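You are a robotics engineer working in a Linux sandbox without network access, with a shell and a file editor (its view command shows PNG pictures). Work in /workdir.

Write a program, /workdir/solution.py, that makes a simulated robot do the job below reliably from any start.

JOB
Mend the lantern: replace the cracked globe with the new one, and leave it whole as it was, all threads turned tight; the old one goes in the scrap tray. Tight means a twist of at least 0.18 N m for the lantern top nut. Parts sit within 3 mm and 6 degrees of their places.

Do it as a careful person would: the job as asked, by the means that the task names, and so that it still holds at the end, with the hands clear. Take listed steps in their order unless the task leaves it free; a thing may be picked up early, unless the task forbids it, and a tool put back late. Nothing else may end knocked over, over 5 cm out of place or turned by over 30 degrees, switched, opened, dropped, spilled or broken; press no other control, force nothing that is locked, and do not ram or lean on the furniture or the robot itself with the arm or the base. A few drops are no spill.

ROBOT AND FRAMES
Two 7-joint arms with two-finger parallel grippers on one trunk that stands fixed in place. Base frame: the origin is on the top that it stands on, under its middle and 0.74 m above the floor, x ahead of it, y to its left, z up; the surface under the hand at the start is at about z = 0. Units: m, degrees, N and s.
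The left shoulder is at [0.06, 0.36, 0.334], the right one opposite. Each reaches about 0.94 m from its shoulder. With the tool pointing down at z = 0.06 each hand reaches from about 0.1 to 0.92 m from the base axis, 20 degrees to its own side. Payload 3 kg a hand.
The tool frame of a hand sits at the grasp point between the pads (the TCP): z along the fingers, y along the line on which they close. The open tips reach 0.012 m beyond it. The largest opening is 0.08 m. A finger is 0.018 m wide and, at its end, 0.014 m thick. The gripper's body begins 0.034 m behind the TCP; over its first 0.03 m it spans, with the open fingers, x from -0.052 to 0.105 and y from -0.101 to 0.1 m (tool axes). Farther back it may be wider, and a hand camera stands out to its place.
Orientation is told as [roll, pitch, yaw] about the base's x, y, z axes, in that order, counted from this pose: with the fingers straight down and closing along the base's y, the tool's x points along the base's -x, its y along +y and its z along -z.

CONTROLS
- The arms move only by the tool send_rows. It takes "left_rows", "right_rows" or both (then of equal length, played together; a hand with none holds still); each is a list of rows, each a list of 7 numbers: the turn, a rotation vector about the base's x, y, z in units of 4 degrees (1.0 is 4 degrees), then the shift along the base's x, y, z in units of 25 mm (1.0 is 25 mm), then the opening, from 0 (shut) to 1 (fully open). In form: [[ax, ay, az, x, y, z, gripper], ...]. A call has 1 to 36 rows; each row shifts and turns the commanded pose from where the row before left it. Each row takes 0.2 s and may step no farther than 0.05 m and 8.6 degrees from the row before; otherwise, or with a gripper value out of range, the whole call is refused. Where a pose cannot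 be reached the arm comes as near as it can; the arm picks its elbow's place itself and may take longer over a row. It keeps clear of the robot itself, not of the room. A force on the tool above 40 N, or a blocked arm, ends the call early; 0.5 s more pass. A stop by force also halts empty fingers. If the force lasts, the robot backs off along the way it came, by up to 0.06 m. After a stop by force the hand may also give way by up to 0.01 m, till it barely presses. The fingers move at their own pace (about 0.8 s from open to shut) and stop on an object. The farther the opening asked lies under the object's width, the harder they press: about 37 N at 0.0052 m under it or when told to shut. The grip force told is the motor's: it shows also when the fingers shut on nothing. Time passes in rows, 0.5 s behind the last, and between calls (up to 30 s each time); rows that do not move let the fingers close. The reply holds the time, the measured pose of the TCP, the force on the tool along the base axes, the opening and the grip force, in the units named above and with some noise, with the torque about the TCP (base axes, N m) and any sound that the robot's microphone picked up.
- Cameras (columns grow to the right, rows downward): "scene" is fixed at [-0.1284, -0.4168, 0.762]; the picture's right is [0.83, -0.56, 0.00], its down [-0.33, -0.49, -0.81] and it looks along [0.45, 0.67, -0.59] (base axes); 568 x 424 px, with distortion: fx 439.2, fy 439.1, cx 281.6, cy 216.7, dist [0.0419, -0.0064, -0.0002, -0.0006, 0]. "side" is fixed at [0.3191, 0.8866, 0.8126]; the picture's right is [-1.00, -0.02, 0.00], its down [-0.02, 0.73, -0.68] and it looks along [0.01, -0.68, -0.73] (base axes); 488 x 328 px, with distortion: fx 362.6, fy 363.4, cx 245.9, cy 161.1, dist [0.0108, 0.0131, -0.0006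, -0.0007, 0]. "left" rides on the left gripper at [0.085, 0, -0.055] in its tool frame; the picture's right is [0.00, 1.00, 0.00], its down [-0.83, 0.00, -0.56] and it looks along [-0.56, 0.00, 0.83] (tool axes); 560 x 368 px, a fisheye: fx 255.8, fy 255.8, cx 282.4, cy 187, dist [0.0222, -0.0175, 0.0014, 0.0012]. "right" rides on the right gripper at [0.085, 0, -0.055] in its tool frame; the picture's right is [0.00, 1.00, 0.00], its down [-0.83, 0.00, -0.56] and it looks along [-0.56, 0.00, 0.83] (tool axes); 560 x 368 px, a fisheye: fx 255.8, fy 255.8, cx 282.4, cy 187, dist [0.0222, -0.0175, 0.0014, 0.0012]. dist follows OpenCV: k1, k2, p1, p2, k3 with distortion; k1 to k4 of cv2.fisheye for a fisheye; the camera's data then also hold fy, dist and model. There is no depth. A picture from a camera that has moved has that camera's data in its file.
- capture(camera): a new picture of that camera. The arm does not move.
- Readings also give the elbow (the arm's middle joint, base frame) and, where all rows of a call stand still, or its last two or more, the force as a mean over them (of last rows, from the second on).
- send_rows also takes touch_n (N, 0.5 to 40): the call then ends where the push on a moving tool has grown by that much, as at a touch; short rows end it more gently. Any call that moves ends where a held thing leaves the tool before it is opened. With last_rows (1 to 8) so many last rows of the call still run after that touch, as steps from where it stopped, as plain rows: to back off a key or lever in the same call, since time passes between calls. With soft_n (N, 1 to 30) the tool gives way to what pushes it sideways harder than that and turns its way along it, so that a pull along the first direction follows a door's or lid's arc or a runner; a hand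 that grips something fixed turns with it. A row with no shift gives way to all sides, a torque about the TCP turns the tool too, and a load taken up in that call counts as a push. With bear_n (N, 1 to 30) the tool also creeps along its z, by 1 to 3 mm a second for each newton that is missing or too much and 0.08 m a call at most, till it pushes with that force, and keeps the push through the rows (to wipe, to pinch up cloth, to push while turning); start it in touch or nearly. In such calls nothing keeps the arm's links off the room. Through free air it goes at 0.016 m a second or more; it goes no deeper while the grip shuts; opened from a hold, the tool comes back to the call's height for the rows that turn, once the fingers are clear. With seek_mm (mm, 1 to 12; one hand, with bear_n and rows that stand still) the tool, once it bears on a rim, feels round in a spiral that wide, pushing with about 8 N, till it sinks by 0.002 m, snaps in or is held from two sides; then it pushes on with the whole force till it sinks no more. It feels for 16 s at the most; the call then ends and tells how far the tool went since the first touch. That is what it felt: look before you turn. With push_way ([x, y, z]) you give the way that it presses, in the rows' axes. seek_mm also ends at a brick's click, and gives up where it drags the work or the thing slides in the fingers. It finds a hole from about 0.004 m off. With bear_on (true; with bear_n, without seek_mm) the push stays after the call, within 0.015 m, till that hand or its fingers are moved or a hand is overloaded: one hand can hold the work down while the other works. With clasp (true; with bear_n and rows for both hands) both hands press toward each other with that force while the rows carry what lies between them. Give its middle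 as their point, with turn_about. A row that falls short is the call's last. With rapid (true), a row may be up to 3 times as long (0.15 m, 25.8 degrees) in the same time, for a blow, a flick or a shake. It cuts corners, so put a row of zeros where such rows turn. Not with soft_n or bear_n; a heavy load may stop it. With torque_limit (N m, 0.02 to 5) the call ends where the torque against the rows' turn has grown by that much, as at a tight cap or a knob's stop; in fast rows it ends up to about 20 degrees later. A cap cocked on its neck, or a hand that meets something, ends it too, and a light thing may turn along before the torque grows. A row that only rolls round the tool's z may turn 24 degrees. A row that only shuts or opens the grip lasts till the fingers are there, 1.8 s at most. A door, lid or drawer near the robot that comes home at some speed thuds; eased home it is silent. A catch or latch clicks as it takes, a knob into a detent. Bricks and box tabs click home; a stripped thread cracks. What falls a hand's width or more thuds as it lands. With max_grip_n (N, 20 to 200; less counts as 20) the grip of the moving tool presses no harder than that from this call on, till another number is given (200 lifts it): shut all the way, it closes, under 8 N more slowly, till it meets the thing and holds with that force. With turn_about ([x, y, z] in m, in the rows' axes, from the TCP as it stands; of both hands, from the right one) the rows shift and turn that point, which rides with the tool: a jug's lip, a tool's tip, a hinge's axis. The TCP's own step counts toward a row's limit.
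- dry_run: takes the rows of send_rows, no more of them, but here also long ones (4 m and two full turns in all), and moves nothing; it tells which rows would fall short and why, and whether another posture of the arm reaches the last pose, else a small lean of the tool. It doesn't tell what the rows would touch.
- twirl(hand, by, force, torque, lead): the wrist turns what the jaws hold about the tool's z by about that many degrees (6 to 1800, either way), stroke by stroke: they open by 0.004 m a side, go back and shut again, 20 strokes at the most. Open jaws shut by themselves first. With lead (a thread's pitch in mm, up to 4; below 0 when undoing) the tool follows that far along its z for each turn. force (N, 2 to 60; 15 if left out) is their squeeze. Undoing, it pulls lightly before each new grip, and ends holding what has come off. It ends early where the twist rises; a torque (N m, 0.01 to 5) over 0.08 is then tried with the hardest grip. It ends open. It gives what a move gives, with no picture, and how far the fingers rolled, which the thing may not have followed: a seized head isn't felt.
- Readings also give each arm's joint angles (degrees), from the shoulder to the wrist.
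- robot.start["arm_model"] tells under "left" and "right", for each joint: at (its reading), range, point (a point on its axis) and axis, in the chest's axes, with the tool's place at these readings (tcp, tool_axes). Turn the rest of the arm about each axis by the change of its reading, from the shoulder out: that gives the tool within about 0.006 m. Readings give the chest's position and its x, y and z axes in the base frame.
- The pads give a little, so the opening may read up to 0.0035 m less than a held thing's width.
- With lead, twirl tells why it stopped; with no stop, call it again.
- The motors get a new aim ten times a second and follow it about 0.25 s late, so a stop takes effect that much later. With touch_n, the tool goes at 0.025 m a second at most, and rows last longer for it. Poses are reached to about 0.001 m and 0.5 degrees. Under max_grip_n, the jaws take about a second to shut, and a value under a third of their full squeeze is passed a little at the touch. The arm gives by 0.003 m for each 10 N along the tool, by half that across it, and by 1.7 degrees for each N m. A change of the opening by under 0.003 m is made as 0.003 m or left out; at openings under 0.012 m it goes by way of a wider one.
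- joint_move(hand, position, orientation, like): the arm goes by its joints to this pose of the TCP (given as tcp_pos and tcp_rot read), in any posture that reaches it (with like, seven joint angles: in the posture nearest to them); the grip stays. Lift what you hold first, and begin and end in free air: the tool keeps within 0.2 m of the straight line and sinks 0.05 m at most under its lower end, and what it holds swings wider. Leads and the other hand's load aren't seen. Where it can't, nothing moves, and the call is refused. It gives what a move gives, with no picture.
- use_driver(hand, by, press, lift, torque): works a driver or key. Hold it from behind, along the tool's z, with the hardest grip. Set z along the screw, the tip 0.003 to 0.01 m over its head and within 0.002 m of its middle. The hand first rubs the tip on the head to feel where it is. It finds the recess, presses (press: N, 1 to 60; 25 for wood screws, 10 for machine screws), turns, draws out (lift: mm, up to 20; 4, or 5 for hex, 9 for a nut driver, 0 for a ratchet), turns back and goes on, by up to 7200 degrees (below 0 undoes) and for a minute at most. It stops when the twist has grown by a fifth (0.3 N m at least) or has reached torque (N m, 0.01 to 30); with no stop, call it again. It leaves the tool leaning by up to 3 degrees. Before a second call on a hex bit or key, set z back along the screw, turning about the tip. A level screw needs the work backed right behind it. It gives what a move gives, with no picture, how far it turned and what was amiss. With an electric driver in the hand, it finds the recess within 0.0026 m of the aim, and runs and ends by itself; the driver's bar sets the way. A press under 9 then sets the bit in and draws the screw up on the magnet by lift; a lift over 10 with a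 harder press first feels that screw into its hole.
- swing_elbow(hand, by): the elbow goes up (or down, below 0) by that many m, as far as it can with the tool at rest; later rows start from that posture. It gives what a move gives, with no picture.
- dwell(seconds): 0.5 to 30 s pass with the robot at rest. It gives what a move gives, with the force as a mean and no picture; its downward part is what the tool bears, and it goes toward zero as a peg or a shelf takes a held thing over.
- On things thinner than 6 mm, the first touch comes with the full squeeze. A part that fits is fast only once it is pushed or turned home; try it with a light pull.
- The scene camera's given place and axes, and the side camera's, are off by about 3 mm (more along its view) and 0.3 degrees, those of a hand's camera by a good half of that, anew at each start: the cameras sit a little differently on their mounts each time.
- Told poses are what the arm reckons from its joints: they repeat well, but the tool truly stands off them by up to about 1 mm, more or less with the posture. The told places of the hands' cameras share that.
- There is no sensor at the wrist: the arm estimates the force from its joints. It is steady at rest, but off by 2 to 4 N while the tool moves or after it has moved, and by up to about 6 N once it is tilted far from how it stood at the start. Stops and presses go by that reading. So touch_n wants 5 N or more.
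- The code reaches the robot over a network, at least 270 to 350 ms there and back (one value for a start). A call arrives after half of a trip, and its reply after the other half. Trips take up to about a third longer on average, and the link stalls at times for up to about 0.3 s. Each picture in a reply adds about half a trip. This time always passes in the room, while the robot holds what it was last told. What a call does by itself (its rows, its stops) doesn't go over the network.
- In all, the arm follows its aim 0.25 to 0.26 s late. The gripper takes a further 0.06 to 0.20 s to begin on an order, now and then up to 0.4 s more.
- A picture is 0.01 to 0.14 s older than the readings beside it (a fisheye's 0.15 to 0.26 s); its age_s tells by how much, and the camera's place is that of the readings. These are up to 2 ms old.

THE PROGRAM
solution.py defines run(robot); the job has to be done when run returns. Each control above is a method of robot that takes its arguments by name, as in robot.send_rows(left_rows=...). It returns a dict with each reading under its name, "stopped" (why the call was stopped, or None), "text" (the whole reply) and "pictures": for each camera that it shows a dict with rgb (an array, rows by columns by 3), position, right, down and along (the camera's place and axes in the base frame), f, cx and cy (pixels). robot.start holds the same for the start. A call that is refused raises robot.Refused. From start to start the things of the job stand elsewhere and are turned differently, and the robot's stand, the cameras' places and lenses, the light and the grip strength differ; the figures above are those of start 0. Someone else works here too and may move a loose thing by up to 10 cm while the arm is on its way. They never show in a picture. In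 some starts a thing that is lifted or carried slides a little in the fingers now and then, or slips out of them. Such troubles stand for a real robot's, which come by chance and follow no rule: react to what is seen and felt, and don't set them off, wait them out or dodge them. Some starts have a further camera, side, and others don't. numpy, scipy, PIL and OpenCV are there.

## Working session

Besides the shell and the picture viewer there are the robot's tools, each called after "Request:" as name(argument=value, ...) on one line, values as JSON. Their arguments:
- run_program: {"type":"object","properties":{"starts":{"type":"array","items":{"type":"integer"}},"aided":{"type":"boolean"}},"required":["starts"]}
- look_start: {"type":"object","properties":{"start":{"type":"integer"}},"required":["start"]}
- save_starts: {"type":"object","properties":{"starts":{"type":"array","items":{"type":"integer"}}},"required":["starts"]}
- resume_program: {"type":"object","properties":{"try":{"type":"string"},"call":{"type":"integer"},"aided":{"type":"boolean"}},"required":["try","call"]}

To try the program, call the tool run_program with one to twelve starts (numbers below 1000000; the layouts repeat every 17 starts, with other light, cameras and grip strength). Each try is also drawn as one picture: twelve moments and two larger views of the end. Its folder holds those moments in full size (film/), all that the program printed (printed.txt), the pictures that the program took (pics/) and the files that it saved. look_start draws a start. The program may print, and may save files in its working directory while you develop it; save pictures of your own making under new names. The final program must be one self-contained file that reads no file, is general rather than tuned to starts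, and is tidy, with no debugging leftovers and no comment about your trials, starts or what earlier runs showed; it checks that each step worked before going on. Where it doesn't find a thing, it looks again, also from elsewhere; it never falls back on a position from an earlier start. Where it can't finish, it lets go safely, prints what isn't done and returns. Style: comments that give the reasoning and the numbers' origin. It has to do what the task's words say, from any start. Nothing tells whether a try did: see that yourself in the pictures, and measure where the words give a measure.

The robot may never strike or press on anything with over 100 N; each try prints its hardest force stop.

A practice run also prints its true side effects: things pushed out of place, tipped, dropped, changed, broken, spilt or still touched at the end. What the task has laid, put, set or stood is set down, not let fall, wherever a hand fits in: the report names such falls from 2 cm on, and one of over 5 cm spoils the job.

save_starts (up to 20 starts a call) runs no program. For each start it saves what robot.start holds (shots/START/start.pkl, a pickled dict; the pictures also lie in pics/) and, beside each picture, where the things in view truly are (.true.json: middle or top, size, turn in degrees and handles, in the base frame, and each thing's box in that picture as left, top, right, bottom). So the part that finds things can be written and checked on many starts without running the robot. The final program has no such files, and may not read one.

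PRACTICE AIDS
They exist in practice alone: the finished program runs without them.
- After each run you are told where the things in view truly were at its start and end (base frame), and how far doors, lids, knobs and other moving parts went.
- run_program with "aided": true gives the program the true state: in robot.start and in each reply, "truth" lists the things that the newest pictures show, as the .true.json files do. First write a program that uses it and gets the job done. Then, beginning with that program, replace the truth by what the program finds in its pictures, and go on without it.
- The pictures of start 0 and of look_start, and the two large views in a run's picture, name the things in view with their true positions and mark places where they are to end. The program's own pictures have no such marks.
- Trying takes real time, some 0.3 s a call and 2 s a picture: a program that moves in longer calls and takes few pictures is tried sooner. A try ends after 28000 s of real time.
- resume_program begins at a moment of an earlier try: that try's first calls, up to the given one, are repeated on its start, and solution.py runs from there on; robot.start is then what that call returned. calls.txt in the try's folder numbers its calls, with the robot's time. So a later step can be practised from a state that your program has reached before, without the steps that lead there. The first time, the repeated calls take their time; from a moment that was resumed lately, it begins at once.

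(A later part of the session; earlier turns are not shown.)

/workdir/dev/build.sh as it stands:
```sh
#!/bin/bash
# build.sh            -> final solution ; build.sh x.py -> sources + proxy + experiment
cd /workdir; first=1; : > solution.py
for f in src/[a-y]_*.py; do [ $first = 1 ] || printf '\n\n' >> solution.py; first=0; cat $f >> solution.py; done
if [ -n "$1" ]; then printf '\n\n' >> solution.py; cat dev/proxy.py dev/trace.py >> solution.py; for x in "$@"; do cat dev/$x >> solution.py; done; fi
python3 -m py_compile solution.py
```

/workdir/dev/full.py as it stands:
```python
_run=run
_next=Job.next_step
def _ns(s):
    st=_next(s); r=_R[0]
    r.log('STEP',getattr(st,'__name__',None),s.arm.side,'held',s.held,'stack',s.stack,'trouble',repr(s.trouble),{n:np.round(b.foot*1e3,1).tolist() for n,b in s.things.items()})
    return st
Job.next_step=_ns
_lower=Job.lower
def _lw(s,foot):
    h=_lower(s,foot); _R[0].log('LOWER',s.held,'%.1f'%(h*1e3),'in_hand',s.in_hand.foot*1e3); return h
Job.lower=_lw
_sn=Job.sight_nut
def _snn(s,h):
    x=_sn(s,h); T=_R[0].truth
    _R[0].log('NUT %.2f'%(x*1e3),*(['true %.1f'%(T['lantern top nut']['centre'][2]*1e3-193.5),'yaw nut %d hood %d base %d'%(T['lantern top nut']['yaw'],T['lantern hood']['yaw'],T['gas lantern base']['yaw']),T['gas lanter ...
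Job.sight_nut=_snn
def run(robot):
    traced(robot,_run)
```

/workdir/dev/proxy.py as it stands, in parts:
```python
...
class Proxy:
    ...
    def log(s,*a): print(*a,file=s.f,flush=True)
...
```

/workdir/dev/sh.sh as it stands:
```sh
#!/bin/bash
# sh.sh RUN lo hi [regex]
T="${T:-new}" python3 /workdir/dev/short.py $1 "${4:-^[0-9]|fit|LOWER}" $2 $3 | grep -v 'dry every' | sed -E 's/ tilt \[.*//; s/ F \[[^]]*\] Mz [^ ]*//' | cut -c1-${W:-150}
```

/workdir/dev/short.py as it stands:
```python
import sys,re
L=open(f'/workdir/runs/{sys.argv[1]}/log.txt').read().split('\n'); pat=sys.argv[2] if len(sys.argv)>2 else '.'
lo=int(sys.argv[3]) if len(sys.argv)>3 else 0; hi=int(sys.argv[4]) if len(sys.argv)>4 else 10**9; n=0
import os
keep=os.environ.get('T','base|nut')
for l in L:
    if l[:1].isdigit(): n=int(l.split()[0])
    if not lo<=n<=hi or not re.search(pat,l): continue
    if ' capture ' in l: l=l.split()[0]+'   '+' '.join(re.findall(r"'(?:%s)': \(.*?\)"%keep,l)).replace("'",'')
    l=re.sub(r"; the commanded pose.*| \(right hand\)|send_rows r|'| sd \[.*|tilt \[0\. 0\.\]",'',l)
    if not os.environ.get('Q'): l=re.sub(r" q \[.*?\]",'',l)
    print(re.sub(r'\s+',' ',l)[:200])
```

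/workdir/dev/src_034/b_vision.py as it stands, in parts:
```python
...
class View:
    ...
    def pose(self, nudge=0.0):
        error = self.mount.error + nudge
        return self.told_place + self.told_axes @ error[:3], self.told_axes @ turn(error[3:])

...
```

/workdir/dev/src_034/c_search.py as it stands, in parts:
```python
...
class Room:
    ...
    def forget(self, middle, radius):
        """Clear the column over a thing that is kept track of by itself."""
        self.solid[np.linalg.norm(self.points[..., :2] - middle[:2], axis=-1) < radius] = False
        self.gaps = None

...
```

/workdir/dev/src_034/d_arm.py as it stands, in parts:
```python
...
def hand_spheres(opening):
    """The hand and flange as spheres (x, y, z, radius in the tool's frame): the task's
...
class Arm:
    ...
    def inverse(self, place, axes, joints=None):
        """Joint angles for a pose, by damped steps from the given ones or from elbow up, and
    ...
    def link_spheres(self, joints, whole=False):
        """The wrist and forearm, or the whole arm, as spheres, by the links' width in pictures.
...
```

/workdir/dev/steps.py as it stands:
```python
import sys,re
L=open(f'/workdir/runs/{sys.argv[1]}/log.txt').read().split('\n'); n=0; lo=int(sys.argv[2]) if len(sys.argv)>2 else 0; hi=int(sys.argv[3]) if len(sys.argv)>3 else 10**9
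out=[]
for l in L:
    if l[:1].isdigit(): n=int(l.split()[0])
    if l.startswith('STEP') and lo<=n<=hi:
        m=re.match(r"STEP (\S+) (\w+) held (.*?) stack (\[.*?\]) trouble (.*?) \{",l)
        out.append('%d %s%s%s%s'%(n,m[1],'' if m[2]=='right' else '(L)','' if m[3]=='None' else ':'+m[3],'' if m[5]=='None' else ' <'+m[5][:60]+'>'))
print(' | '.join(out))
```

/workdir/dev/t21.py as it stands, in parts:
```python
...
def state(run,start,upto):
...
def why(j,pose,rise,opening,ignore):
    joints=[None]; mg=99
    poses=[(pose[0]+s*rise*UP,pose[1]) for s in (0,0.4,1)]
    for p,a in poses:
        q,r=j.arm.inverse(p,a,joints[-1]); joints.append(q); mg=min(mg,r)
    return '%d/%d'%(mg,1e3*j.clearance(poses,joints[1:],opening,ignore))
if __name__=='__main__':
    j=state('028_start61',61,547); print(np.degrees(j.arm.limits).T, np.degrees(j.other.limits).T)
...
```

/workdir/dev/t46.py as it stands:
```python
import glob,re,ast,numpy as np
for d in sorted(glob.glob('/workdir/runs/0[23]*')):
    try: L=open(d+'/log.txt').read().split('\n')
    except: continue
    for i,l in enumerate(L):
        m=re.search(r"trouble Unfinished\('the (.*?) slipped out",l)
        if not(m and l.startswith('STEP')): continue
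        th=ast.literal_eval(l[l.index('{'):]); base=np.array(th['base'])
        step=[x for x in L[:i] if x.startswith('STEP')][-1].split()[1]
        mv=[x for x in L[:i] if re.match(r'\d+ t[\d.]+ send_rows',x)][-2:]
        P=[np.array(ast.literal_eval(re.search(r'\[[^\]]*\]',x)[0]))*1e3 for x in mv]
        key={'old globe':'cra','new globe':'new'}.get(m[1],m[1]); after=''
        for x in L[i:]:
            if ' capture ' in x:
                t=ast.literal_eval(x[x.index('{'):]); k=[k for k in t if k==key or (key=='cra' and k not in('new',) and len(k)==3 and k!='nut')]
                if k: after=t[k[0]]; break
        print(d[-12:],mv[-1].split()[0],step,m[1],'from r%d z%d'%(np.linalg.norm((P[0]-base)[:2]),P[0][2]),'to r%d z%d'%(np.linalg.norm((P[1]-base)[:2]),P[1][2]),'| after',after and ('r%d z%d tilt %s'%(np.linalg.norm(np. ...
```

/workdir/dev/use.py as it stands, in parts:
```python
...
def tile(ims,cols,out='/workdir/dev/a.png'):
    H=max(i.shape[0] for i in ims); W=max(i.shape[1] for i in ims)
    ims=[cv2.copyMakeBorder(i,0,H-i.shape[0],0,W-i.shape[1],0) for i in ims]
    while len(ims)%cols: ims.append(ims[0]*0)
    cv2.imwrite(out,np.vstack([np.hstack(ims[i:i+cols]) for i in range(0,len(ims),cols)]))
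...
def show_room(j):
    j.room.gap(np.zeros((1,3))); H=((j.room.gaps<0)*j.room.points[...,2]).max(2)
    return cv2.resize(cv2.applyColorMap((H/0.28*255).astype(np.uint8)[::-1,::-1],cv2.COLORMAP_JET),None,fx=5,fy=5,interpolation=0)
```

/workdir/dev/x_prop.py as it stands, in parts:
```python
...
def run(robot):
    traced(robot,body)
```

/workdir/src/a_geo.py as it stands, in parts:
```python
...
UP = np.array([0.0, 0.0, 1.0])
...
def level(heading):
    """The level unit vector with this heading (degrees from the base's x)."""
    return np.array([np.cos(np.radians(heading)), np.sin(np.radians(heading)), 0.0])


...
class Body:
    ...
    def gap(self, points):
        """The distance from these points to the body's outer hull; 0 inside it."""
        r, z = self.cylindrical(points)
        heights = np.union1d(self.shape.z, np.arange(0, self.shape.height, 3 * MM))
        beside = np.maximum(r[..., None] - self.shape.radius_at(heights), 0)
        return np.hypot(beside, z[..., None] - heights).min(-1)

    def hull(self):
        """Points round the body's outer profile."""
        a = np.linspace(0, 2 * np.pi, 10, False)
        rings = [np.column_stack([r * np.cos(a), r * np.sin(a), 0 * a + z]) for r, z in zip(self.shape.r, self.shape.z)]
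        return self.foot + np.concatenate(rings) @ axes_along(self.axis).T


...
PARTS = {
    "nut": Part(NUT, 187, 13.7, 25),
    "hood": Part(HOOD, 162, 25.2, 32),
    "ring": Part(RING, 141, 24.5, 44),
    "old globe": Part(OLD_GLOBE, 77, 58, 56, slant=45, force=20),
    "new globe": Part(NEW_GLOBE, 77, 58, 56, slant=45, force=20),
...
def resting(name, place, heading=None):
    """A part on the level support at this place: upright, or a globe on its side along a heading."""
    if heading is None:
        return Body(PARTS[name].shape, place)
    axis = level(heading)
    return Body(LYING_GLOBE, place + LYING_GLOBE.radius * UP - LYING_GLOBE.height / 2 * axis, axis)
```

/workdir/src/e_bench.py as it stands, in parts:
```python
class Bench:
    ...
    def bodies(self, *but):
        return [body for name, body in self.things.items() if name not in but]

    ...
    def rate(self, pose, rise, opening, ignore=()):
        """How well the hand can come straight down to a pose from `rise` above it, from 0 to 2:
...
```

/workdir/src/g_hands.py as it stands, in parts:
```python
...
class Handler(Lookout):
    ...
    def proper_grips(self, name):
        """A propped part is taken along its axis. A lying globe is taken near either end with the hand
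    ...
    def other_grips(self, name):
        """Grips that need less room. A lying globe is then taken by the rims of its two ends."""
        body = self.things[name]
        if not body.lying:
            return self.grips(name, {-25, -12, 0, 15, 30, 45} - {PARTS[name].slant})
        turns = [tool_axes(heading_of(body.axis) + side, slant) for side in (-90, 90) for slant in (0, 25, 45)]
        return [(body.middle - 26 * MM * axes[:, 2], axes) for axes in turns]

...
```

```bash
cd /workdir; python3 dev/steps.py 035_start220 | fold -w 200; W=170 T='hood|nut' dev/sh.sh 035_start220 17 48 '^[0-9]|LOWER' | cut -c1-170; python3 dev/t46.py | tail -2
```

```text
17 hood: (408, 5, 20, -166, 11) nut: (438, -23, 7, -104, 0)
20 t509.6 13 [0.4062, 0.0073, 0.3052] [0.1, 10.4, 130.6] w 0.0581 0.0 
22 t512.3 7 [0.4065, 0.0074, 0.08] [0.1, 10.3, 130.8] w 0.0581 0.1 
23 hood: (408, 5, 20, -166, 11) nut: (438, -23, 7, -104, 0)
24 t514.0 1 [0.4065, 0.007, 0.0804] [0.1, 10.3, 130.8] w 0.0581 0.1 
25 t517.0 10 {touch_n: 8} [0.4064, 0.0063, 0.0347] [0.1, 10.3, 130.8] w 0.0581 0.1 
26 t518.5 1 {max_grip_n: 200} [0.4063, 0.0061, 0.0347] [-0.1, 9.8, 130.7] w 0.0309 31.6 
27 hood: (408, 5, 20, -166, 11) nut: (438, -23, 7, -104, 0)
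28 t521.3 6 [0.4064, 0.0058, 0.0641] [0.0, 9.8, 130.7] w 0.0309 30.9 
31 t524.4 7 [0.5188, -0.1246, 0.0646] [-0.2, -0.9, 87.5] w 0.0309 30.8 
33 t525.9 1 [0.5191, -0.1243, 0.0557] [-0.2, -0.9, 87.6] w 0.0309 31.4 
34 hood: (519, -123, 42, 150, 2) nut: (438, -23, 7, -104, 0)
35 t528.0 1 [0.5188, -0.1237, 0.0558] [-0.2, -0.9, 87.6] w 0.0309 30.9 
36 t532.5 18 {touch_n: 6} [0.5185, -0.1234, 0.0266] [-0.1, -0.9, 87.1] w 0.0308 31.0 stopped in row 18: the force on the tool changed by as much as was asked
37 t533.8 1 [0.5187, -0.1233, 0.0268] [-0.1, -0.9, 87.1] w 0.0559 0.0 
38 t535.7 5 [0.5183, -0.1232, 0.0768] [-0.1, -0.9, 87.1] w 0.0559 0.1 
39 hood: (519, -123, 13, 151, 0) nut: (438, -23, 7, -104, 0)
41 t538.7 5 [0.5181, -0.1235, 0.231] [-0.1, -0.9, 87.1] w 0.0699 0.1 
43 t541.9 9 [0.3174, 0.117, 0.2309] [0.0, 0.0, 122.0] w 0.0699 0.0 
45 hood: (519, -123, 13, 151, 0) nut: (438, -23, 7, -104, 0)
46 t544.1 1 [0.3187, 0.1144, 0.231] [-0.1, -0.2, 121.9] w 0.0699 0.1 
47 t547.6 13 {touch_n: 8} [0.3181, 0.1146, 0.1663] [0.0, -0.2, 122.0] w 0.0699 0.0 
48 t549.6 1 {max_grip_n: 200} [0.3188, 0.1148, 0.167] [-0.1, -0.2, 121.9] w 0.0426 30.3 
034_start220 433 seat ring from r355 z56 to r355 z216 | after r348 z11 tilt 180
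034_start223 500 seat hood from r484 z245 to r242 z245 | after r285 z19 tilt 168
```

```bash
cd /workdir; T='new' dev/sh.sh 035_start220 85 125 '^[0-9]|LOWER' | cut -c1-150; dev/build.sh full.py
```

```text
85 t603.3 1 [0.3187, -0.2118, 0.1121] [0.2, 44.7, 60.0] w 0.0556 18.6 
86 t609.5 28 {touch_n: 6} [0.318, -0.2115, 0.0628] [0.2, 44.7, 60.0] w 0.0556 18.6 stopped in row 27: the force on the tool changed by as much as was 
87 t610.8 1 [0.318, -0.2116, 0.0628] [0.2, 44.7, 60.0] w 0.0797 0.0 
88 t612.7 5 [0.318, -0.212, 0.1131] [0.2, 44.7, 60.0] w 0.0797 0.0 
89 new: (410, 209, 35, -98, 0)
91 t615.7 4 [0.3176, -0.2118, 0.2382] [0.0, 44.7, 60.0] w 0.0797 0.0 
93 t619.6 13 [0.4087, 0.2072, 0.238] [0.2, 45.1, 103.3] w 0.0797 0.0 
95 t621.9 4 [0.4087, 0.2066, 0.1082] [-0.5, 45.5, 103.2] w 0.0797 0.0 
96 new: (410, 209, 35, -98, 0)
97 t623.5 1 [0.4096, 0.2079, 0.108] [-0.5, 45.3, 103.2] w 0.0797 0.0 
98 t626.5 10 {touch_n: 8} [0.4092, 0.2081, 0.0594] [-0.5, 45.4, 103.2] w 0.0797 0.0 
99 t628.6 1 {max_grip_n: 20} [0.4093, 0.2081, 0.0595] [-0.5, 45.3, 103.2] w 0.0559 17.8 
100 new: (409, 208, 35, -98, 0)
101 t631.0 5 [0.4099, 0.2081, 0.0888] [-0.5, 45.3, 103.2] w 0.0559 17.8 
103 t633.8 6 [0.4092, 0.2084, 0.2429] [0.0, 45.0, 103.6] w 0.0263 0.1 heard: thud | stopped in row 5: the held thing left the tool
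104 t635.0 1 [0.4093, 0.2084, 0.2428] [0.0, 45.0, 103.7] w 0.0004 0.2 
105 t636.5 1 [0.4093, 0.2084, 0.2428] [0.0, 45.0, 103.7] w 0.0164 0.0 
106 t637.9 3 [0.409, 0.2083, 0.2733] [0.0, 45.0, 103.6] w 0.0164 0.0 
107 dry right hand would fall short: row 3, 4, 5 (row 3: the arm is stretched; short by 0.003 m and 3.0 degrees; another posture of the arm reaches th
108 dry right hand would fall short: row 3, 4, 5 (row 3: the arm is stretched; short by 0.003 m and 3.0 degrees; another posture of the arm reaches th
110 t640.4 1 [0.4025, 0.197, 0.3042] [0.0, 45.0, 103.7] w 0.0164 0.0 
112 t645.5 18 [0.3129, 0.1668, 0.3046] [0.2, -0.2, 22.0] w 0.0164 0.1 
114 t648.2 7 [0.3395, 0.2497, 0.3055] [-0.4, 0.0, -31.4] w 0.0164 0.0 
115 new: (425, 209, 35, -101, 0)
118 t653.1 12 [0.3662, 0.1392, 0.3051] [0.0, -0.1, 58.6] w 0.0164 0.0 
119 new: (425, 209, 35, -101, 0)
122 t657.8 12 [0.4768, 0.1657, 0.3051] [0.4, 0.1, 148.5] w 0.0164 0.1 
123 t659.3 swing_elbow r 0 {by: 0.2} [0.4773, 0.1661, 0.3051] [0.3, 0.1, 148.3] w 0.0164 0.0 right hand out of reach, approached as far as the arm can
125 t660.8 1 [0.4758, 0.1665, 0.3049] [-0.4, 0.0, 148.8] w 0.0164 0.1 
```

Request:
run_program(starts=[220,223,96,225,226,227,228,229,230,231,232,233], aided=true)

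```text
start 220: the program ran to its end; ended at 1134 s after 721 calls; force stops 0; side effects: none; picture: runs/036_start220/film.png
truly, at the start (base frame, m): gas lantern base middle [0.319, 0.116, 0.099], turned -140.0 degrees; new globe middle [0.41, 0.209, 0.035], turned -98.0 degrees; lantern hood middle [0.319, 0.116, 0.174], turned -140.0 degrees; lantern top nut middle [0.319, 0.116, 0.193], turned -140.0 degrees; cracked globe middle [0.319, 0.116, 0.112], turned -140.0 degrees; scrap tray top [0.32, -0.21, 0.004], turned -90.0 degrees; leaflet middle [0.666, 0.193, 0.133], turned -92.0 degrees
truly, at the end (base frame, m): gas lantern base middle [0.319, 0.116, 0.099], turned -143.0 degrees; new globe middle [0.319, 0.116, 0.112], turned -114.0 degrees; lantern hood middle [0.32, 0.117, 0.174], turned -142.0 degrees; lantern top nut middle [0.319, 0.116, 0.193], turned -153.0 degrees; cracked globe middle [0.319, -0.211, 0.039], turned -173.0 degrees; scrap tray top [0.32, -0.21, 0.004], turned -90.0 degrees; leaflet middle [0.666, 0.193, 0.133], turned -92.0 degrees; scrap tray middle [0.32, -0.21, 0.015], turned -90.0 degrees
The nut is tight: it stood a twist of 0.36 and then of 0.40 N m.
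Done: the lantern is whole with the new globe, and the old globe is in the tray.

start 223: the program ran to its end; ended at 1056 s after 680 calls; force stops 0; side effects: none; picture: runs/036_start223/film.png
truly, at the start (base frame, m): gas lantern base middle [0.207, 0.118, 0.099], turned -153.0 degrees; new globe middle [0.336, 0.104, 0.035], turned -125.0 degrees; lantern hood middle [0.207, 0.118, 0.174], turned -153.0 degrees; lantern top nut middle [0.207, 0.118, 0.193], turned -153.0 degrees; cracked globe middle [0.207, 0.118, 0.112], turned -153.0 degrees; scrap tray top [0.336, -0.091, 0.004], turned -63.0 degrees; leaflet middle [0.596, 0.244, 0.133], turned -94.0 degrees
truly, at the end (base frame, m): gas lantern base middle [0.205, 0.118, 0.099], turned -151.0 degrees; new globe middle [0.329, 0.163, 0.028], turned -169.0 degrees; vent ring middle [0.507, -0.083, 0.011], turned 168.0 degrees; lantern hood middle [0.506, -0.262, 0.013], turned 146.0 degrees; lantern top nut middle [0.566, -0.141, 0.007], turned -137.0 degrees; cracked globe middle [0.335, -0.093, 0.039], turned -179.0 degrees; scrap tray top [0.336, -0.091, 0.004], turned -63.0 degrees; scrap tray middle [0.336, -0.091, 0.015], turned -63.0 degrees; leaflet middle [0.596, 0.244, 0.133], turned -94.0 degrees
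Trying again: the new globe slipped out of the fingers.
Trying again: the right hand finds no clear way to [0.33 0.16 0.05].
Trying again: the left hand finds no clear way to [0.33 0.16 0.05].
Trying again: the right hand finds no clear way to [0.33 0.16 0.05].
Trying again: the left hand finds no clear way to [0.33 0.16 0.05].
Trying again: the right hand finds no clear way to [0.33 0.16 0.05].
Trying again: the left hand finds no clear way to [0.33 0.16 0.05].
Not done, as neither arm finds a way: the new globe is not on the lantern; the ring is not on the lantern; the hood is not on the lantern; the nut is not on the lantern; the nut is not tight.

start 96: the program ran to its end; ended at 1207 s after 773 calls; force stops 0; side effects: none; picture: runs/036_start96/film.png
truly, at the start (base frame, m): gas lantern base middle [0.376, 0.183, 0.099], turned -49.0 degrees; new globe middle [0.415, 0.283, 0.035], turned -75.0 degrees; lantern hood middle [0.376, 0.183, 0.174], turned -49.0 degrees; lantern top nut middle [0.376, 0.183, 0.193], turned -49.0 degrees; cracked globe middle [0.376, 0.183, 0.112], turned -49.0 degrees; scrap tray top [0.32, -0.06, 0.004], turned -90.0 degrees; leaflet middle [0.623, 0.268, 0.133], turned -85.0 degrees; potted parsley middle [0.679, -0.378, 0.121], turned -69.0 degrees; scrap tray middle [0.32, -0.06, 0.015], turned -90.0 degrees
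truly, at the end (base frame, m): gas lantern base middle [0.384, 0.198, 0.099], turned -50.0 degrees; new globe middle [0.384, 0.198, 0.112], turned -8.0 degrees; lantern hood middle [0.384, 0.198, 0.174], turned -52.0 degrees; lantern top nut middle [0.384, 0.198, 0.193], turned -53.0 degrees; cracked globe middle [0.321, -0.063, 0.039], turned -34.0 degrees; scrap tray top [0.32, -0.06, 0.004], turned -90.0 degrees; leaflet middle [0.623, 0.268, 0.133], turned -85.0 degrees; scrap tray middle [0.32, -0.06, 0.015], turned -90.0 degrees
The nut is tight: it stood a twist of 0.24 and then of 0.43 N m.
Done: the lantern is whole with the new globe, and the old globe is in the tray.

start 225: the program ran to its end; ended at 1421 s after 939 calls; force stops 0; side effects: none; picture: runs/036_start225/film.png
truly, at the start (base frame, m): gas lantern base middle [0.275, 0.11, 0.099], turned -62.0 degrees; new globe middle [0.218, 0.18, 0.035], turned -88.0 degrees; lantern hood middle [0.275, 0.11, 0.174], turned -62.0 degrees; lantern top nut middle [0.275, 0.11, 0.193], turned -62.0 degrees; cracked globe middle [0.275, 0.11, 0.112], turned -62.0 degrees; scrap tray top [0.27, -0.16, 0.004], turned -90.0 degrees; leaflet middle [0.562, 0.245, 0.133], turned -77.0 degrees; leaflet middle [0.931, 0.05, 0.133], turned 90.0 degrees
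truly, at the end (base frame, m): gas lantern base middle [0.272, 0.115, 0.099], turned -66.0 degrees; new globe middle [0.272, 0.114, 0.112], turned 109.0 degrees; lantern hood middle [0.271, 0.114, 0.174], turned -64.0 degrees; lantern top nut middle [0.272, 0.115, 0.193], turned -29.0 degrees; cracked globe middle [0.271, -0.16, 0.039], turned -51.0 degrees; scrap tray top [0.27, -0.16, 0.004], turned -90.0 degrees; leaflet middle [0.562, 0.245, 0.133], turned -77.0 degrees; scrap tray middle [0.27, -0.16, 0.015], turned -90.0 degrees
Trying again: the nut is not where it was.
The nut is tight: it stood a twist of 0.30 and then of 0.30 N m.
Done: the lantern is whole with the new globe, and the old globe is in the tray.

start 226: the program ran to its end; ended at 1240 s after 820 calls; force stops 0; side effects: none; picture: runs/036_start226/film.png
truly, at the start (base frame, m): gas lantern base middle [0.548, 0.17, 0.099], turned 25.0 degrees; new globe middle [0.406, 0.009, 0.035], turned 64.0 degrees; vent ring middle [0.548, 0.17, 0.152], turned 25.0 degrees; lantern hood middle [0.548, 0.17, 0.174], turned 25.0 degrees; lantern top nut middle [0.548, 0.17, 0.193], turned 25.0 degrees; cracked globe middle [0.548, 0.17, 0.112], turned 25.0 degrees; scrap tray top [0.38, 0.31, 0.004], turned 90.0 degrees
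truly, at the end (base frame, m): gas lantern base middle [0.563, 0.17, 0.099], turned 12.0 degrees; new globe middle [0.563, 0.17, 0.112], turned 74.0 degrees; vent ring middle [0.563, 0.17, 0.151], turned -130.0 degrees; lantern hood middle [0.564, 0.169, 0.174], turned 17.0 degrees; lantern top nut middle [0.563, 0.17, 0.193], turned -71.0 degrees; cracked globe middle [0.378, 0.3, 0.039], turned 57.0 degrees; scrap tray top [0.38, 0.31, 0.004], turned 90.0 degrees; scrap tray middle [0.38, 0.31, 0.015], turned 90.0 degrees
Trying again: the right hand finds no clear way to [0.38 0.3  0.06].
The nut is tight: it stood a twist of 0.26 and then of 0.42 N m.
Done: the lantern is whole with the new globe, and the old globe is in the tray.

start 227: the program ran to its end; ended at 1064 s after 725 calls; force stops 1, the hardest at 42 N; side effects: none; picture: runs/036_start227/film.png
truly, at the start (base frame, m): gas lantern base middle [0.197, 0.097, 0.099], turned -111.0 degrees; new globe middle [0.283, 0.17, 0.035], turned -72.0 degrees; lantern hood middle [0.197, 0.097, 0.174], turned -111.0 degrees; lantern top nut middle [0.197, 0.097, 0.193], turned -111.0 degrees; cracked globe middle [0.197, 0.097, 0.112], turned -111.0 degrees; scrap tray top [0.32, -0.11, 0.004], turned -90.0 degrees; leaflet middle [0.61, 0.366, 0.133], turned -100.0 degrees
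truly, at the end (base frame, m): gas lantern base middle [0.213, 0.111, 0.099], turned -115.0 degrees; new globe middle [0.213, 0.111, 0.112], turned -95.0 degrees; lantern hood middle [0.214, 0.111, 0.174], turned -99.0 degrees; lantern top nut middle [0.213, 0.111, 0.193], turned 10.0 degrees; cracked globe middle [0.318, -0.112, 0.039], turned -113.0 degrees; scrap tray top [0.32, -0.11, 0.004], turned -90.0 degrees; scrap tray middle [0.32, -0.11, 0.015], turned -90.0 degrees
Trying again: the hand was stopped: the force on the tool passed its limit at 42 N (the readings are from after the stop).
The nut is tight: it stood a twist of 0.32 and then of 0.32 N m.
Done: the lantern is whole with the new globe, and the old globe is in the tray.

start 228: the program ran to its end; ended at 1125 s after 705 calls; force stops 2, the hardest at 40 N; side effects: none; picture: runs/036_start228/film.png
truly, at the start (base frame, m): gas lantern base middle [0.3, 0.071, 0.099], turned -43.0 degrees; new globe middle [0.272, 0.202, 0.035], turned -60.0 degrees; lantern hood middle [0.3, 0.071, 0.174], turned -43.0 degrees; lantern top nut middle [0.3, 0.071, 0.193], turned -43.0 degrees; cracked globe middle [0.3, 0.071, 0.112], turned -43.0 degrees; scrap tray top [0.27, -0.16, 0.004], turned -90.0 degrees; leaflet middle [0.529, 0.247, 0.133], turned -89.0 degrees; scrap tray middle [0.27, -0.16, 0.015], turned -90.0 degrees
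truly, at the end (base frame, m): gas lantern base middle [0.311, 0.077, 0.099], turned -42.0 degrees; new globe middle [0.31, 0.077, 0.112], turned -13.0 degrees; lantern hood middle [0.31, 0.076, 0.174], turned -42.0 degrees; lantern top nut middle [0.311, 0.077, 0.193], turned -149.0 degrees; cracked globe middle [0.271, -0.163, 0.039], turned -99.0 degrees; scrap tray top [0.27, -0.16, 0.004], turned -90.0 degrees; leaflet middle [0.529, 0.247, 0.133], turned -89.0 degrees; scrap tray middle [0.27, -0.16, 0.015], turned -90.0 degrees
Trying again: the hand was stopped: the force on the tool passed its limit at 40 N (the readings are from after the stop).
Trying again: the hand was stopped: the force on the tool passed its limit at 40 N (the readings are from after the stop).
The nut is tight: it stood a twist of 0.30 and then of 0.25 N m.
Done: the lantern is whole with the new globe, and the old globe is in the tray.

start 229: the program ran to its end; ended at 1659 s after 1162 calls; force stops 1, the hardest at 43 N; side effects: none; picture: runs/036_start229/film.png
truly, at the start (base frame, m): gas lantern base middle [0.269, 0.07, 0.099], turned -158.0 degrees; new globe middle [0.436, 0.154, 0.035], turned -110.0 degrees; lantern hood middle [0.269, 0.07, 0.174], turned -158.0 degrees; lantern top nut middle [0.269, 0.07, 0.193], turned -158.0 degrees; cracked globe middle [0.269, 0.07, 0.112], turned -158.0 degrees; scrap tray top [0.32, -0.21, 0.004], turned -90.0 degrees; leaflet middle [0.63, 0.301, 0.133], turned -101.0 degrees
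truly, at the end (base frame, m): gas lantern base middle [0.286, 0.083, 0.099], turned -166.0 degrees; new globe middle [0.286, 0.082, 0.112], turned -147.0 degrees; lantern hood middle [0.286, 0.083, 0.174], turned -135.0 degrees; lantern top nut middle [0.286, 0.083, 0.193], turned -10.0 degrees; cracked globe middle [0.319, -0.211, 0.039], turned 177.0 degrees; scrap tray top [0.32, -0.21, 0.004], turned -90.0 degrees; scrap tray middle [0.32, -0.21, 0.015], turned -90.0 degrees
Trying again: the hand was stopped: the force on the tool passed its limit at 43 N (the readings are from after the stop).
Trying again: the hood slipped out of the fingers.
Trying again: the hood slipped out of the fingers.
The nut is tight: it stood a twist of 0.32 and then of 0.47 N m.
Done: the lantern is whole with the new globe, and the old globe is in the tray.

start 230: the program ran to its end; ended at 1257 s after 852 calls; force stops 0; side effects: none; picture: runs/036_start230/film.png
truly, at the start (base frame, m): gas lantern base middle [0.273, 0.08, 0.099], turned -138.0 degrees; new globe middle [0.383, 0.065, 0.035], turned -108.0 degrees; lantern hood middle [0.273, 0.08, 0.174], turned -138.0 degrees; lantern top nut middle [0.273, 0.08, 0.193], turned -138.0 degrees; cracked globe middle [0.273, 0.08, 0.112], turned -138.0 degrees; scrap tray top [0.255, -0.147, 0.004], turned 62.0 degrees; leaflet middle [0.62, 0.203, 0.133], turned -104.0 degrees
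truly, at the end (base frame, m): gas lantern base middle [0.271, 0.088, 0.099], turned -141.0 degrees; new globe middle [0.271, 0.089, 0.112], turned -104.0 degrees; lantern hood middle [0.271, 0.089, 0.174], turned -140.0 degrees; lantern top nut middle [0.271, 0.088, 0.193], turned -120.0 degrees; cracked globe middle [0.256, -0.147, 0.039], turned -165.0 degrees; scrap tray top [0.255, -0.147, 0.004], turned 62.0 degrees; scrap tray middle [0.255, -0.147, 0.015], turned 62.0 degrees; leaflet middle [0.62, 0.203, 0.133], turned -104.0 degrees
The nut is tight: it stood a twist of 0.26 and then of 0.35 N m.
Done: the lantern is whole with the new globe, and the old globe is in the tray.

start 231: the program ran to its end; ended at 1190 s after 764 calls; force stops 0; side effects: none; picture: runs/036_start231/film.png
truly, at the start (base frame, m): gas lantern base middle [0.31, 0.141, 0.099], turned -71.0 degrees; new globe middle [0.245, 0.342, 0.035], turned -81.0 degrees; lantern hood middle [0.31, 0.141, 0.174], turned -71.0 degrees; lantern top nut middle [0.31, 0.141, 0.193], turned -71.0 degrees; cracked globe middle [0.31, 0.141, 0.112], turned -71.0 degrees; scrap tray top [0.27, -0.06, 0.004], turned -90.0 degrees; leaflet middle [0.611, 0.326, 0.133], turned -90.0 degrees
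truly, at the end (base frame, m): gas lantern base middle [0.317, 0.161, 0.099], turned -78.0 degrees; new globe middle [0.317, 0.161, 0.112], turned 71.0 degrees; lantern hood middle [0.318, 0.161, 0.174], turned -76.0 degrees; lantern top nut middle [0.317, 0.161, 0.193], turned -155.0 degrees; cracked globe middle [0.272, -0.061, 0.039], turned -98.0 degrees; scrap tray top [0.27, -0.06, 0.004], turned -90.0 degrees; scrap tray middle [0.27, -0.06, 0.015], turned -90.0 degrees; leaflet middle [0.611, 0.326, 0.133], turned -90.0 degrees
The nut is tight: it stood a twist of 0.30 and then of 0.33 N m.
Done: the lantern is whole with the new globe, and the old globe is in the tray.

start 232: the program ran to its end; ended at 1187 s after 794 calls; force stops 0; side effects: none; picture: runs/036_start232/film.png
truly, at the start (base frame, m): gas lantern base middle [0.376, 0.183, 0.099], turned -49.0 degrees; new globe middle [0.415, 0.283, 0.035], turned -75.0 degrees; vent ring middle [0.376, 0.183, 0.152], turned -49.0 degrees; lantern hood middle [0.376, 0.183, 0.174], turned -49.0 degrees; lantern top nut middle [0.376, 0.183, 0.193], turned -49.0 degrees; cracked globe middle [0.376, 0.183, 0.112], turned -49.0 degrees; scrap tray top [0.32, -0.06, 0.004], turned -90.0 degrees; leaflet middle [0.623, 0.268, 0.133], turned -85.0 degrees; scrap tray middle [0.32, -0.06, 0.015], turned -90.0 degrees
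truly, at the end (base frame, m): gas lantern base middle [0.383, 0.194, 0.099], turned -50.0 degrees; new globe middle [0.383, 0.194, 0.112], turned -87.0 degrees; vent ring middle [0.383, 0.193, 0.151], turned -85.0 degrees; lantern hood middle [0.383, 0.193, 0.174], turned -47.0 degrees; lantern top nut middle [0.383, 0.194, 0.193], turned -60.0 degrees; cracked globe middle [0.321, -0.064, 0.039], turned -51.0 degrees; scrap tray top [0.32, -0.06, 0.004], turned -90.0 degrees; leaflet middle [0.623, 0.268, 0.133], turned -85.0 degrees; scrap tray middle [0.32, -0.06, 0.015], turned -90.0 degrees
Trying again: the ring slipped out of the fingers.
The nut is tight: it stood a twist of 0.24 and then of 0.44 N m.
Done: the lantern is whole with the new globe, and the old globe is in the tray.

start 233: the program ran to its end; ended at 1583 s after 1037 calls; force stops 0; side effects: none; picture: runs/036_start233/film.png
truly, at the start (base frame, m): gas lantern base middle [0.193, 0.136, 0.099], turned -149.0 degrees; new globe middle [0.486, 0.175, 0.028], turned -11.0 degrees; vent ring middle [0.194, 0.136, 0.152], turned -150.0 degrees; lantern hood middle [0.193, 0.136, 0.175], turned -149.0 degrees; lantern top nut middle [0.193, 0.136, 0.193], turned -149.0 degrees; cracked globe middle [0.194, 0.136, 0.112], turned -150.0 degrees; scrap tray top [0.27, -0.16, 0.004], turned -90.0 degrees; leaflet middle [0.605, 0.242, 0.133], turned -81.0 degrees
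truly, at the end (base frame, m): gas lantern base middle [0.189, 0.143, 0.099], turned -147.0 degrees; new globe middle [0.189, 0.143, 0.112], turned 9.0 degrees; vent ring middle [0.189, 0.143, 0.151], turned 4.0 degrees; lantern hood middle [0.189, 0.143, 0.174], turned -150.0 degrees; lantern top nut middle [0.189, 0.143, 0.193], turned 43.0 degrees; cracked globe middle [0.268, -0.164, 0.039], turned -159.0 degrees; scrap tray top [0.27, -0.16, 0.004], turned -90.0 degrees; scrap tray middle [0.27, -0.16, 0.015], turned -90.0 degrees
Trying again: the new globe slipped out of the fingers.
The nut is tight: it stood a twist of 0.32 and then of 0.29 N m.
Done: the lantern is whole with the new globe, and the old globe is in the tray.
```

```bash
cd /workdir; python3 dev/steps.py 036_start223 | fold -w 200; python3 dev/t46.py | tail -5; grep STEP runs/036_start223/log.txt | tail -3 | cut -c1-500; python3 dev/steps.py 036_start226 | fold -w 200;
```

```text
0 survey(L) | 26 calibrate | 64 find_new_globe | 64 take_nut_off | 322 put_aside:nut | 338 pick | 350 put_aside:hood | 365 pick | 376 put_aside:ring | 387 pick | 398 scrap:old globe | 413 pick | 441 p
ut_aside:new globe | 443 back_off <Unfinished('the new globe slipped out of the fingers')> | 446 search | 465 pick | 483 back_off <NoWay('the right hand finds no clear way to [0.33 0.16 0.05]> | 483 c
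hange_arms | 491 calibrate(L) | 513 pick(L) | 543 back_off(L) <NoWay('the left hand finds no clear way to [0.33 0.16 0.05]'> | 543 change_arms(L) | 550 pick | 571 back_off <NoWay('the right hand finds
 no clear way to [0.33 0.16 0.05]> | 571 change_arms | 579 pick(L) | 611 back_off(L) <NoWay('the left hand finds no clear way to [0.33 0.16 0.05]'> | 611 change_arms(L) | 621 pick | 643 back_off <NoWa
y('the right hand finds no clear way to [0.33 0.16 0.05]> | 643 change_arms | 652 pick(L) | 680 back_off(L) <NoWay('the left hand finds no clear way to [0.33 0.16 0.05]'> | 680 change_arms(L)
036_start223 443 put_aside new globe from r131 z87 to r131 z186 | after r132 z28 tilt 90
036_start229 323 pick hood from r0 z187 to r0 z222 | after r0 z175 tilt 0
036_start229 514 seat hood from r322 z79 to r179 z80 | after r205 z23 tilt 14
036_start232 427 pick ring from r412 z25 to r412 z50 | after r410 z11 tilt 0
036_start233 452 pick new globe from r276 z46 to r276 z76 | after r296 z28 tilt 90
STEP pick left held None stack [] trouble None {'base': [205.6, 117.8, 0.5], 'tray': [335.0, -95.0, 0.0], 'nut': [565.2, -143.0, 0.2], 'hood': [506.1, -263.7, 0.1], 'ring': [506.0, -84.1, 0.8], 'old globe': [335.1, -94.3, 3.9], 'new globe': [336.2, 126.9, 26.0]}
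STEP back_off left held None stack [] trouble NoWay('the left hand finds no clear way to [0.33 0.16 0.05]') {'base': [205.6, 117.8, 0.5], 'tray': [335.0, -95.0, 0.0], 'nut': [565.2, -143.0, 0.2], 'hood': [506.1, -263.7, 0.1], 'ring': [506.0, -84.1, 0.8], 'old globe': [335.1, -94.3, 3.9], 'new globe': [336.2, 126.9, 26.0]}
STEP change_arms left held None stack [] trouble None {'base': [205.6, 117.8, 0.5], 'tray': [335.0, -95.0, 0.0], 'nut': [565.2, -143.0, 0.2], 'hood': [506.1, -263.7, 0.1], 'ring': [506.0, -84.1, 0.8], 'old globe': [335.1, -94.3, 3.9], 'new globe': [336.2, 126.9, 26.0]}
0 survey(L) | 26 calibrate | 60 find_new_globe | 60 take_nut_off | 243 put_aside:nut | 258 pick | 269 put_aside:hood | 286 pick | 297 put_aside:ring | 308 pick | 319 scrap:old globe | 319 back_off:old
 globe <NoWay('the right hand finds no clear way to [0.38 0.3  0.06]> | 320 put_aside:old globe | 335 change_arms | 341 calibrate(L) | 377 pick(L) | 389 scrap(L):old globe | 401 pick(L) | 413 seat(L):
new globe | 425 pick(L) | 458 put_aside(L):ring | 470 pick(L) | 481 seat(L):ring | 493 pick(L) | 504 seat(L):hood | 518 pick(L) | 529 seat(L):nut | 547 tighten(L) | 807 inspect(L) | 820 None(L)
```

```bash
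cd /workdir; cat > dev/t49.py <<'E'
exec(open('/workdir/dev/t21.py').read().rsplit("if __name__",1)[0])
ims=[]
for upto in (482,542):
    j=state('036_start223',223,upto); j.things['new globe']=resting('new globe',np.array([0.329,0.163,0]),-169+180+90*int(__import__('sys').argv[1]))
    print(j.arm.side,j.things['new globe'].foot)
    print([why(j,p,0.05,0.08,['new globe']) for p in j.proper_grips('new globe')],[why(j,p,0.05,0.08,['new globe']) for p in j.other_grips('new globe')])
    ims.append(show_room(j))
tile(ims,2)
E
python3 dev/t49.py 1; T=new dev/sh.sh 036_start223 465 483; T=new dev/sh.sh 036_start223 513 543
```

```text
right [0.34 0.13 0.03]
['35/-20', '0/-44'] ['54/-12', '58/-7', '45/-65', '54/-12', '45/-5', '48/-35']
left [0.34 0.13 0.03]
['6/7', '38/-3'] ['5/-3', '20/-7', '33/-65', '5/-3', '7/-3', '6/-37']
465 new: (329, 163, 28, -169, 90)
 fit [LYING_GLOBE] dof 4 share 0.60 340 at [336.24 126.89 26.03] d [-3.21 -1.5 -1.97]
 fit [LYING_GLOBE] dof 4 share 0.60 340 at [336.2 126.88 26.02] d [ 3.91 0.01 -1.98]
 fit [LYING_GLOBE] dof 4 share 0.61 340 at [336.2 126.89 26.02] d [ 1.91 1.01 -1.98]
 fit [LYING_GLOBE] dof 4 share 0.60 340 at [336.2 126.89 26.02] d [ 1.9 -0.99 -1.98]
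468 t754.6 18 [0.3137, 0.1847, 0.305] [-0.1, 0.0, 97.7] w 0.0799 0.0 
470 t759.0 16 [0.2578, 0.1975, 0.3045] [-0.1, 0.0, -27.5] w 0.0799 0.1 
471 new: (329, 163, 28, -169, 90)
474 t763.5 12 [0.293, 0.0896, 0.3049] [0.3, -0.1, 62.8] w 0.0799 0.1 
475 new: (329, 163, 28, -169, 90)
478 t767.8 12 [0.4011, 0.1242, 0.3046] [0.1, -0.1, 153.0] w 0.0799 0.0 
479 new: (329, 163, 28, -169, 90)
482 t772.2 12 [0.3668, 0.232, 0.3054] [0.0, -0.1, -117.2] w 0.0799 0.1 
483 new: (329, 163, 28, -169, 90)
513 new: (329, 163, 28, -169, 90)
 fit [BASE] dof 3 share 0.91 1103 at [205.61 117.8 0.52] d [0.74 1.82 0.09] 
515 t821.5 send_rows l 2 [0.2046, 0.1163, 0.3048] [0.0, 29.8, -9.3] w 0.0799 0.1 
517 t826.2 send_rows l 18 [0.318, 0.1141, 0.3049] [0.0, 11.8, -133.6] w 0.0799 0.0 
518 t827.3 swing_elbow l 0 {by: 0.2} [0.3179, 0.1141, 0.3048] [0.0, 11.9, -133.5] w 0.0799 0.1 left hand out of reach, approached as far as the arm ca
520 t830.9 send_rows l 12 [0.3938, 0.1135, 0.3045] [-0.1, -0.1, 143.6] w 0.0799 0.0 
521 t832.9 swing_elbow l 0 {by: 0.2} [0.3937, 0.1137, 0.3047] [-0.2, 0.0, 143.9] w 0.0799 0.1 left hand out of reach, approached as far as the arm can
523 t834.2 send_rows l 1 [0.3937, 0.1137, 0.3049] [0.3, -0.1, 143.3] w 0.0799 0.1 
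524 new: (329, 163, 28, -169, 90)
527 t838.8 send_rows l 12 [0.3769, 0.2255, 0.3049] [0.1, 0.0, -126.6] w 0.0799 0.0 
528 new: (329, 163, 28, -169, 90)
531 t843.3 send_rows l 12 [0.2661, 0.2085, 0.3051] [0.1, 0.1, -36.4] w 0.0799 0.1 
532 t844.6 swing_elbow l 0 {by: 0.2} [0.2663, 0.2085, 0.3054] [0.1, 0.0, -36.5] w 0.0799 0.1 left hand out of reach, approached as far as the arm can:
534 t846.0 send_rows l 1 [0.2644, 0.2084, 0.3054] [0.1, 0.0, -36.5] w 0.0799 0.0 
535 new: (329, 163, 28, -169, 90)
537 t848.3 swing_elbow l 0 {by: 0.2} [0.2642, 0.2085, 0.305] [0.1, 0.0, -36.5] w 0.0799 0.1 left hand out of reach, approached as far as the arm can: 
539 t852.0 send_rows l 12 [0.2818, 0.0971, 0.3049] [-0.1, -0.1, 53.5] w 0.0799 0.0 
540 t853.6 swing_elbow l 0 {by: 0.2} [0.2821, 0.0972, 0.3048] [-0.1, -0.2, 53.6] w 0.0799 0.2 left hand out of reach, approached as far as the arm can
542 t855.1 send_rows l 1 [0.2815, 0.0968, 0.305] [0.1, 0.4, 53.5] w 0.0799 0.0 
543 new: (329, 163, 28, -169, 90)
```

```bash
cd /workdir; cat >> dev/t21.py <<'E'
E
python3 - <<'E'
s=open('/workdir/dev/t21.py').read()
s=s.replace("if __name__=='__main__':","""def who(j,pose,rise,opening,ignore):
    joints=[None]; mg=99; poses=[(pose[0]+s*rise*UP,pose[1]) for s in (0,0.4,1)]
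    for p,a in poses:
        q,r=j.arm.inverse(p,a,joints[-1]); joints.append(q); mg=min(mg,r)
    hand=hand_spheres(opening); S=np.vstack([np.column_stack([p+hand[:,:3]@a.T,hand[:,3]]) for p,a in poses]+[j.arm.link_spheres(q) for q in joints[1:]])
    m,r=S[:,:3],S[:,3]; o=j.other.link_spheres(j.other.joints,whole=True)
    G={'room':j.room.gap(m),'other':(np.linalg.norm(m[:,None]-o[:,:3],axis=-1)-o[:,3]-0.02).min(1),'table':np.where(r>0.0125,m[:,2],1)}
    G.update({n:b.gap(m) for n,b in j.things.items() if n not in ignore}); out=[]
    for n,g in G.items():
        g=g-r; i=g.argmin()
        if g[i]<0.012: out.append('%s %d @%s'%(n,g[i]*1e3,(hand[i%len(hand)]*1e3).round().astype(int).tolist() if i<3*len(hand) else 'link'))
    return 'q%d '%mg+'; '.join(out)
if __name__=='__main__':""")
open('/workdir/dev/t21.py','w').write(s)
E
sed -i "s/print(\[why.*/print(*[who(j,p,0.05,0.08,['new globe']) for p in j.proper_grips('new globe')+j.other_grips('new globe')],sep='\\\\n')/" dev/t49.py; python3 dev/t49.py 1
```

```text
right [0.34 0.13 0.03]
q35 room -20 @link; other -12 @link; table 7 @[-40, 0, -50, 24]
q0 table 7 @[-40, 0, -50, 24]; base -3 @[0, -80, -56, 27]; tray 0 @link; old globe -44 @link
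q54 base -12 @link
q58 room -7 @[0, 0, -255, 59]
q45 room -65 @[0, 0, -255, 59]
q54 base -12 @link
q45 base -5 @link
q48 base -35 @[0, 0, -160, 55]
left [0.34 0.13 0.03]
q6 room 9 @link; table 7 @[-40, 0, -50, 24]
q38 table 7 @[-40, 0, -50, 24]; base -3 @[0, -80, -56, 27]
q5 base -3 @link
q20 room -7 @[0, 0, -255, 59]
q33 room -65 @[0, 0, -255, 59]
q5 base -3 @link
q7 room 10 @link; base -3 @[0, 0, -210, 59]
q6 room 3 @link; base -37 @[0, 0, -160, 55]
```

View /workdir/runs/036_start223/film.png

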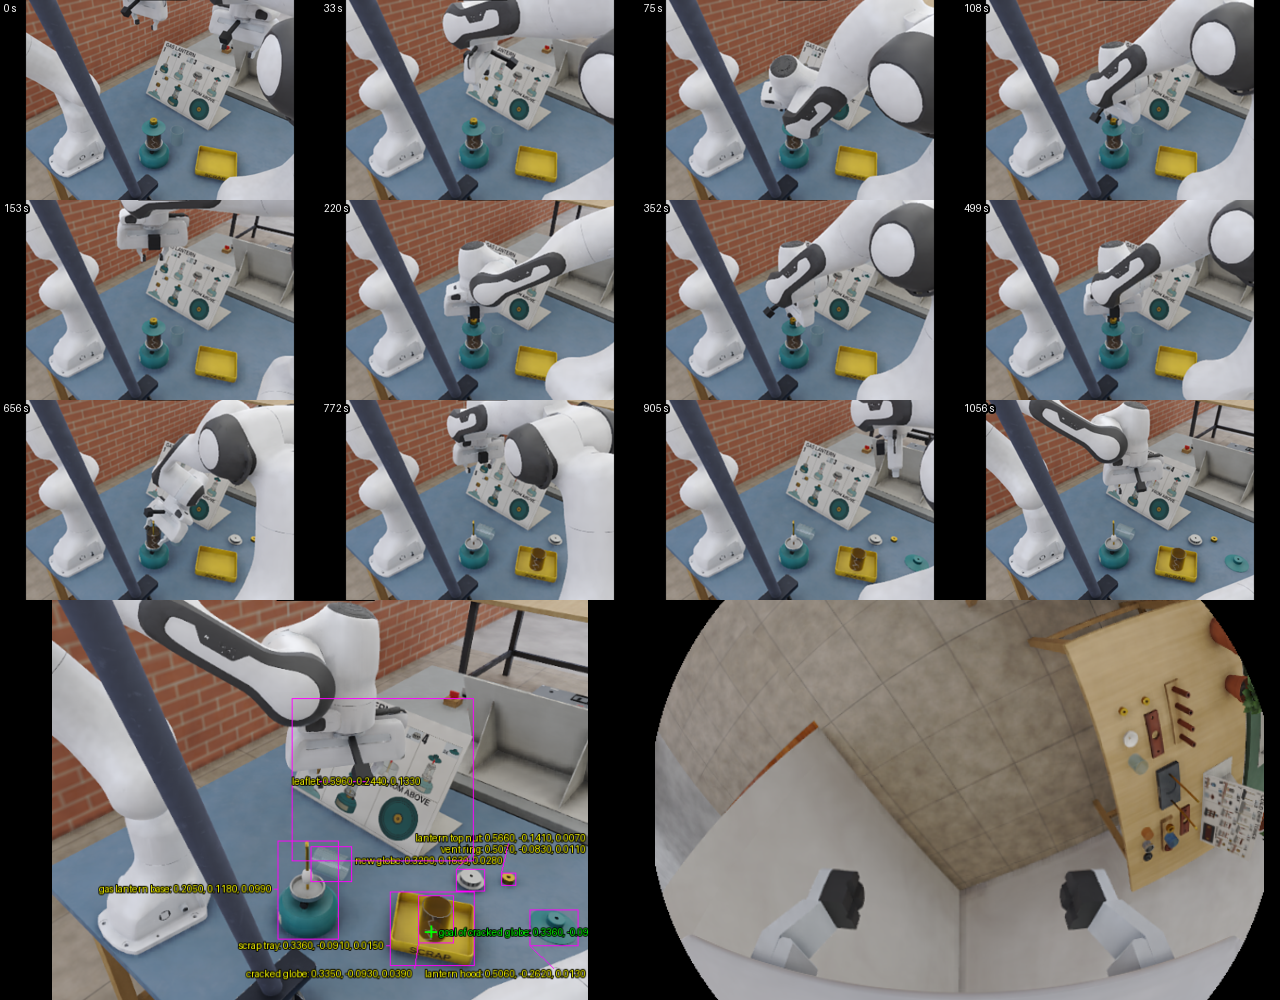

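```bash
cd /workdir; cat > dev/t50.py <<'E'
exec(open('/workdir/dev/t21.py').read().rsplit("if __name__",1)[0])
import sys
from multiprocessing import Pool
def park(arm):
    arm.readings[arm.side+'_joint angles']=[-120,20,0,30,0,130,0]
def one(run):
    L=open(f'/workdir/runs/{run}/log.txt').read().split('\n'); n=0
    for l in L:
        if l[:1].isdigit(): n=int(l.split()[0])
        if l.startswith('STEP scrap'): got=n
    start=int(run.split('start')[1]); j=state(run,start,got+16); j.stack=[]; j.held=None
    for k in ('new globe',): j.things.pop(k,None)
    j.room.forget(j.lantern,0.08)
    rng=np.random.default_rng(start); res=[]
    while len(res)<int(sys.argv[3]):
        name=sys.argv[2]; r=rng.uniform(0.08,0.2); p=j.lantern*[1,1,0]+r*level(rng.uniform(0,360))
        b=resting('new globe',p,rng.uniform(0,180)) if name=='lying' else resting(name,p); name='new globe' if name=='lying' else name
        h=b.hull()
        if min([j.room.gap(h).min()]+[o.gap(h).min() for o in j.bodies(name)])<0.002: continue
        j.things[name]=b; ok=[]
        for _ in range(2):
            park(j.other); op=min(PARTS[name].width+0.026,0.08)
            ok.append(any(j.rate(g,0.05,op,[name])>0 for g in j.proper_grips(name)+j.other_grips(name)))
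            j.arm,j.other=j.other,j.arm
        res.append((r,any(ok)))
    return res
if __name__=='__main__':
    runs=[r.split('/')[-2] for r in sorted(glob.glob('/workdir/runs/%s_start*/fits.pkl'%sys.argv[1]))]
    with Pool(2) as p: R=np.array(sum(p.map(one,runs),[]))
    for lo in (0.08,0.11,0.14,0.17): m=(R[:,0]>=lo)&(R[:,0]<lo+0.03); print(lo,m.sum(),'%.2f'%R[m,1].mean())
E
time python3 dev/t50.py 036 lying 30
```

```text
0.08 46 0.43
0.11 105 0.64
0.14 97 0.74
0.17 112 0.68
real	0m27.505s
user	0m49.805s
sys	0m3.813s
```

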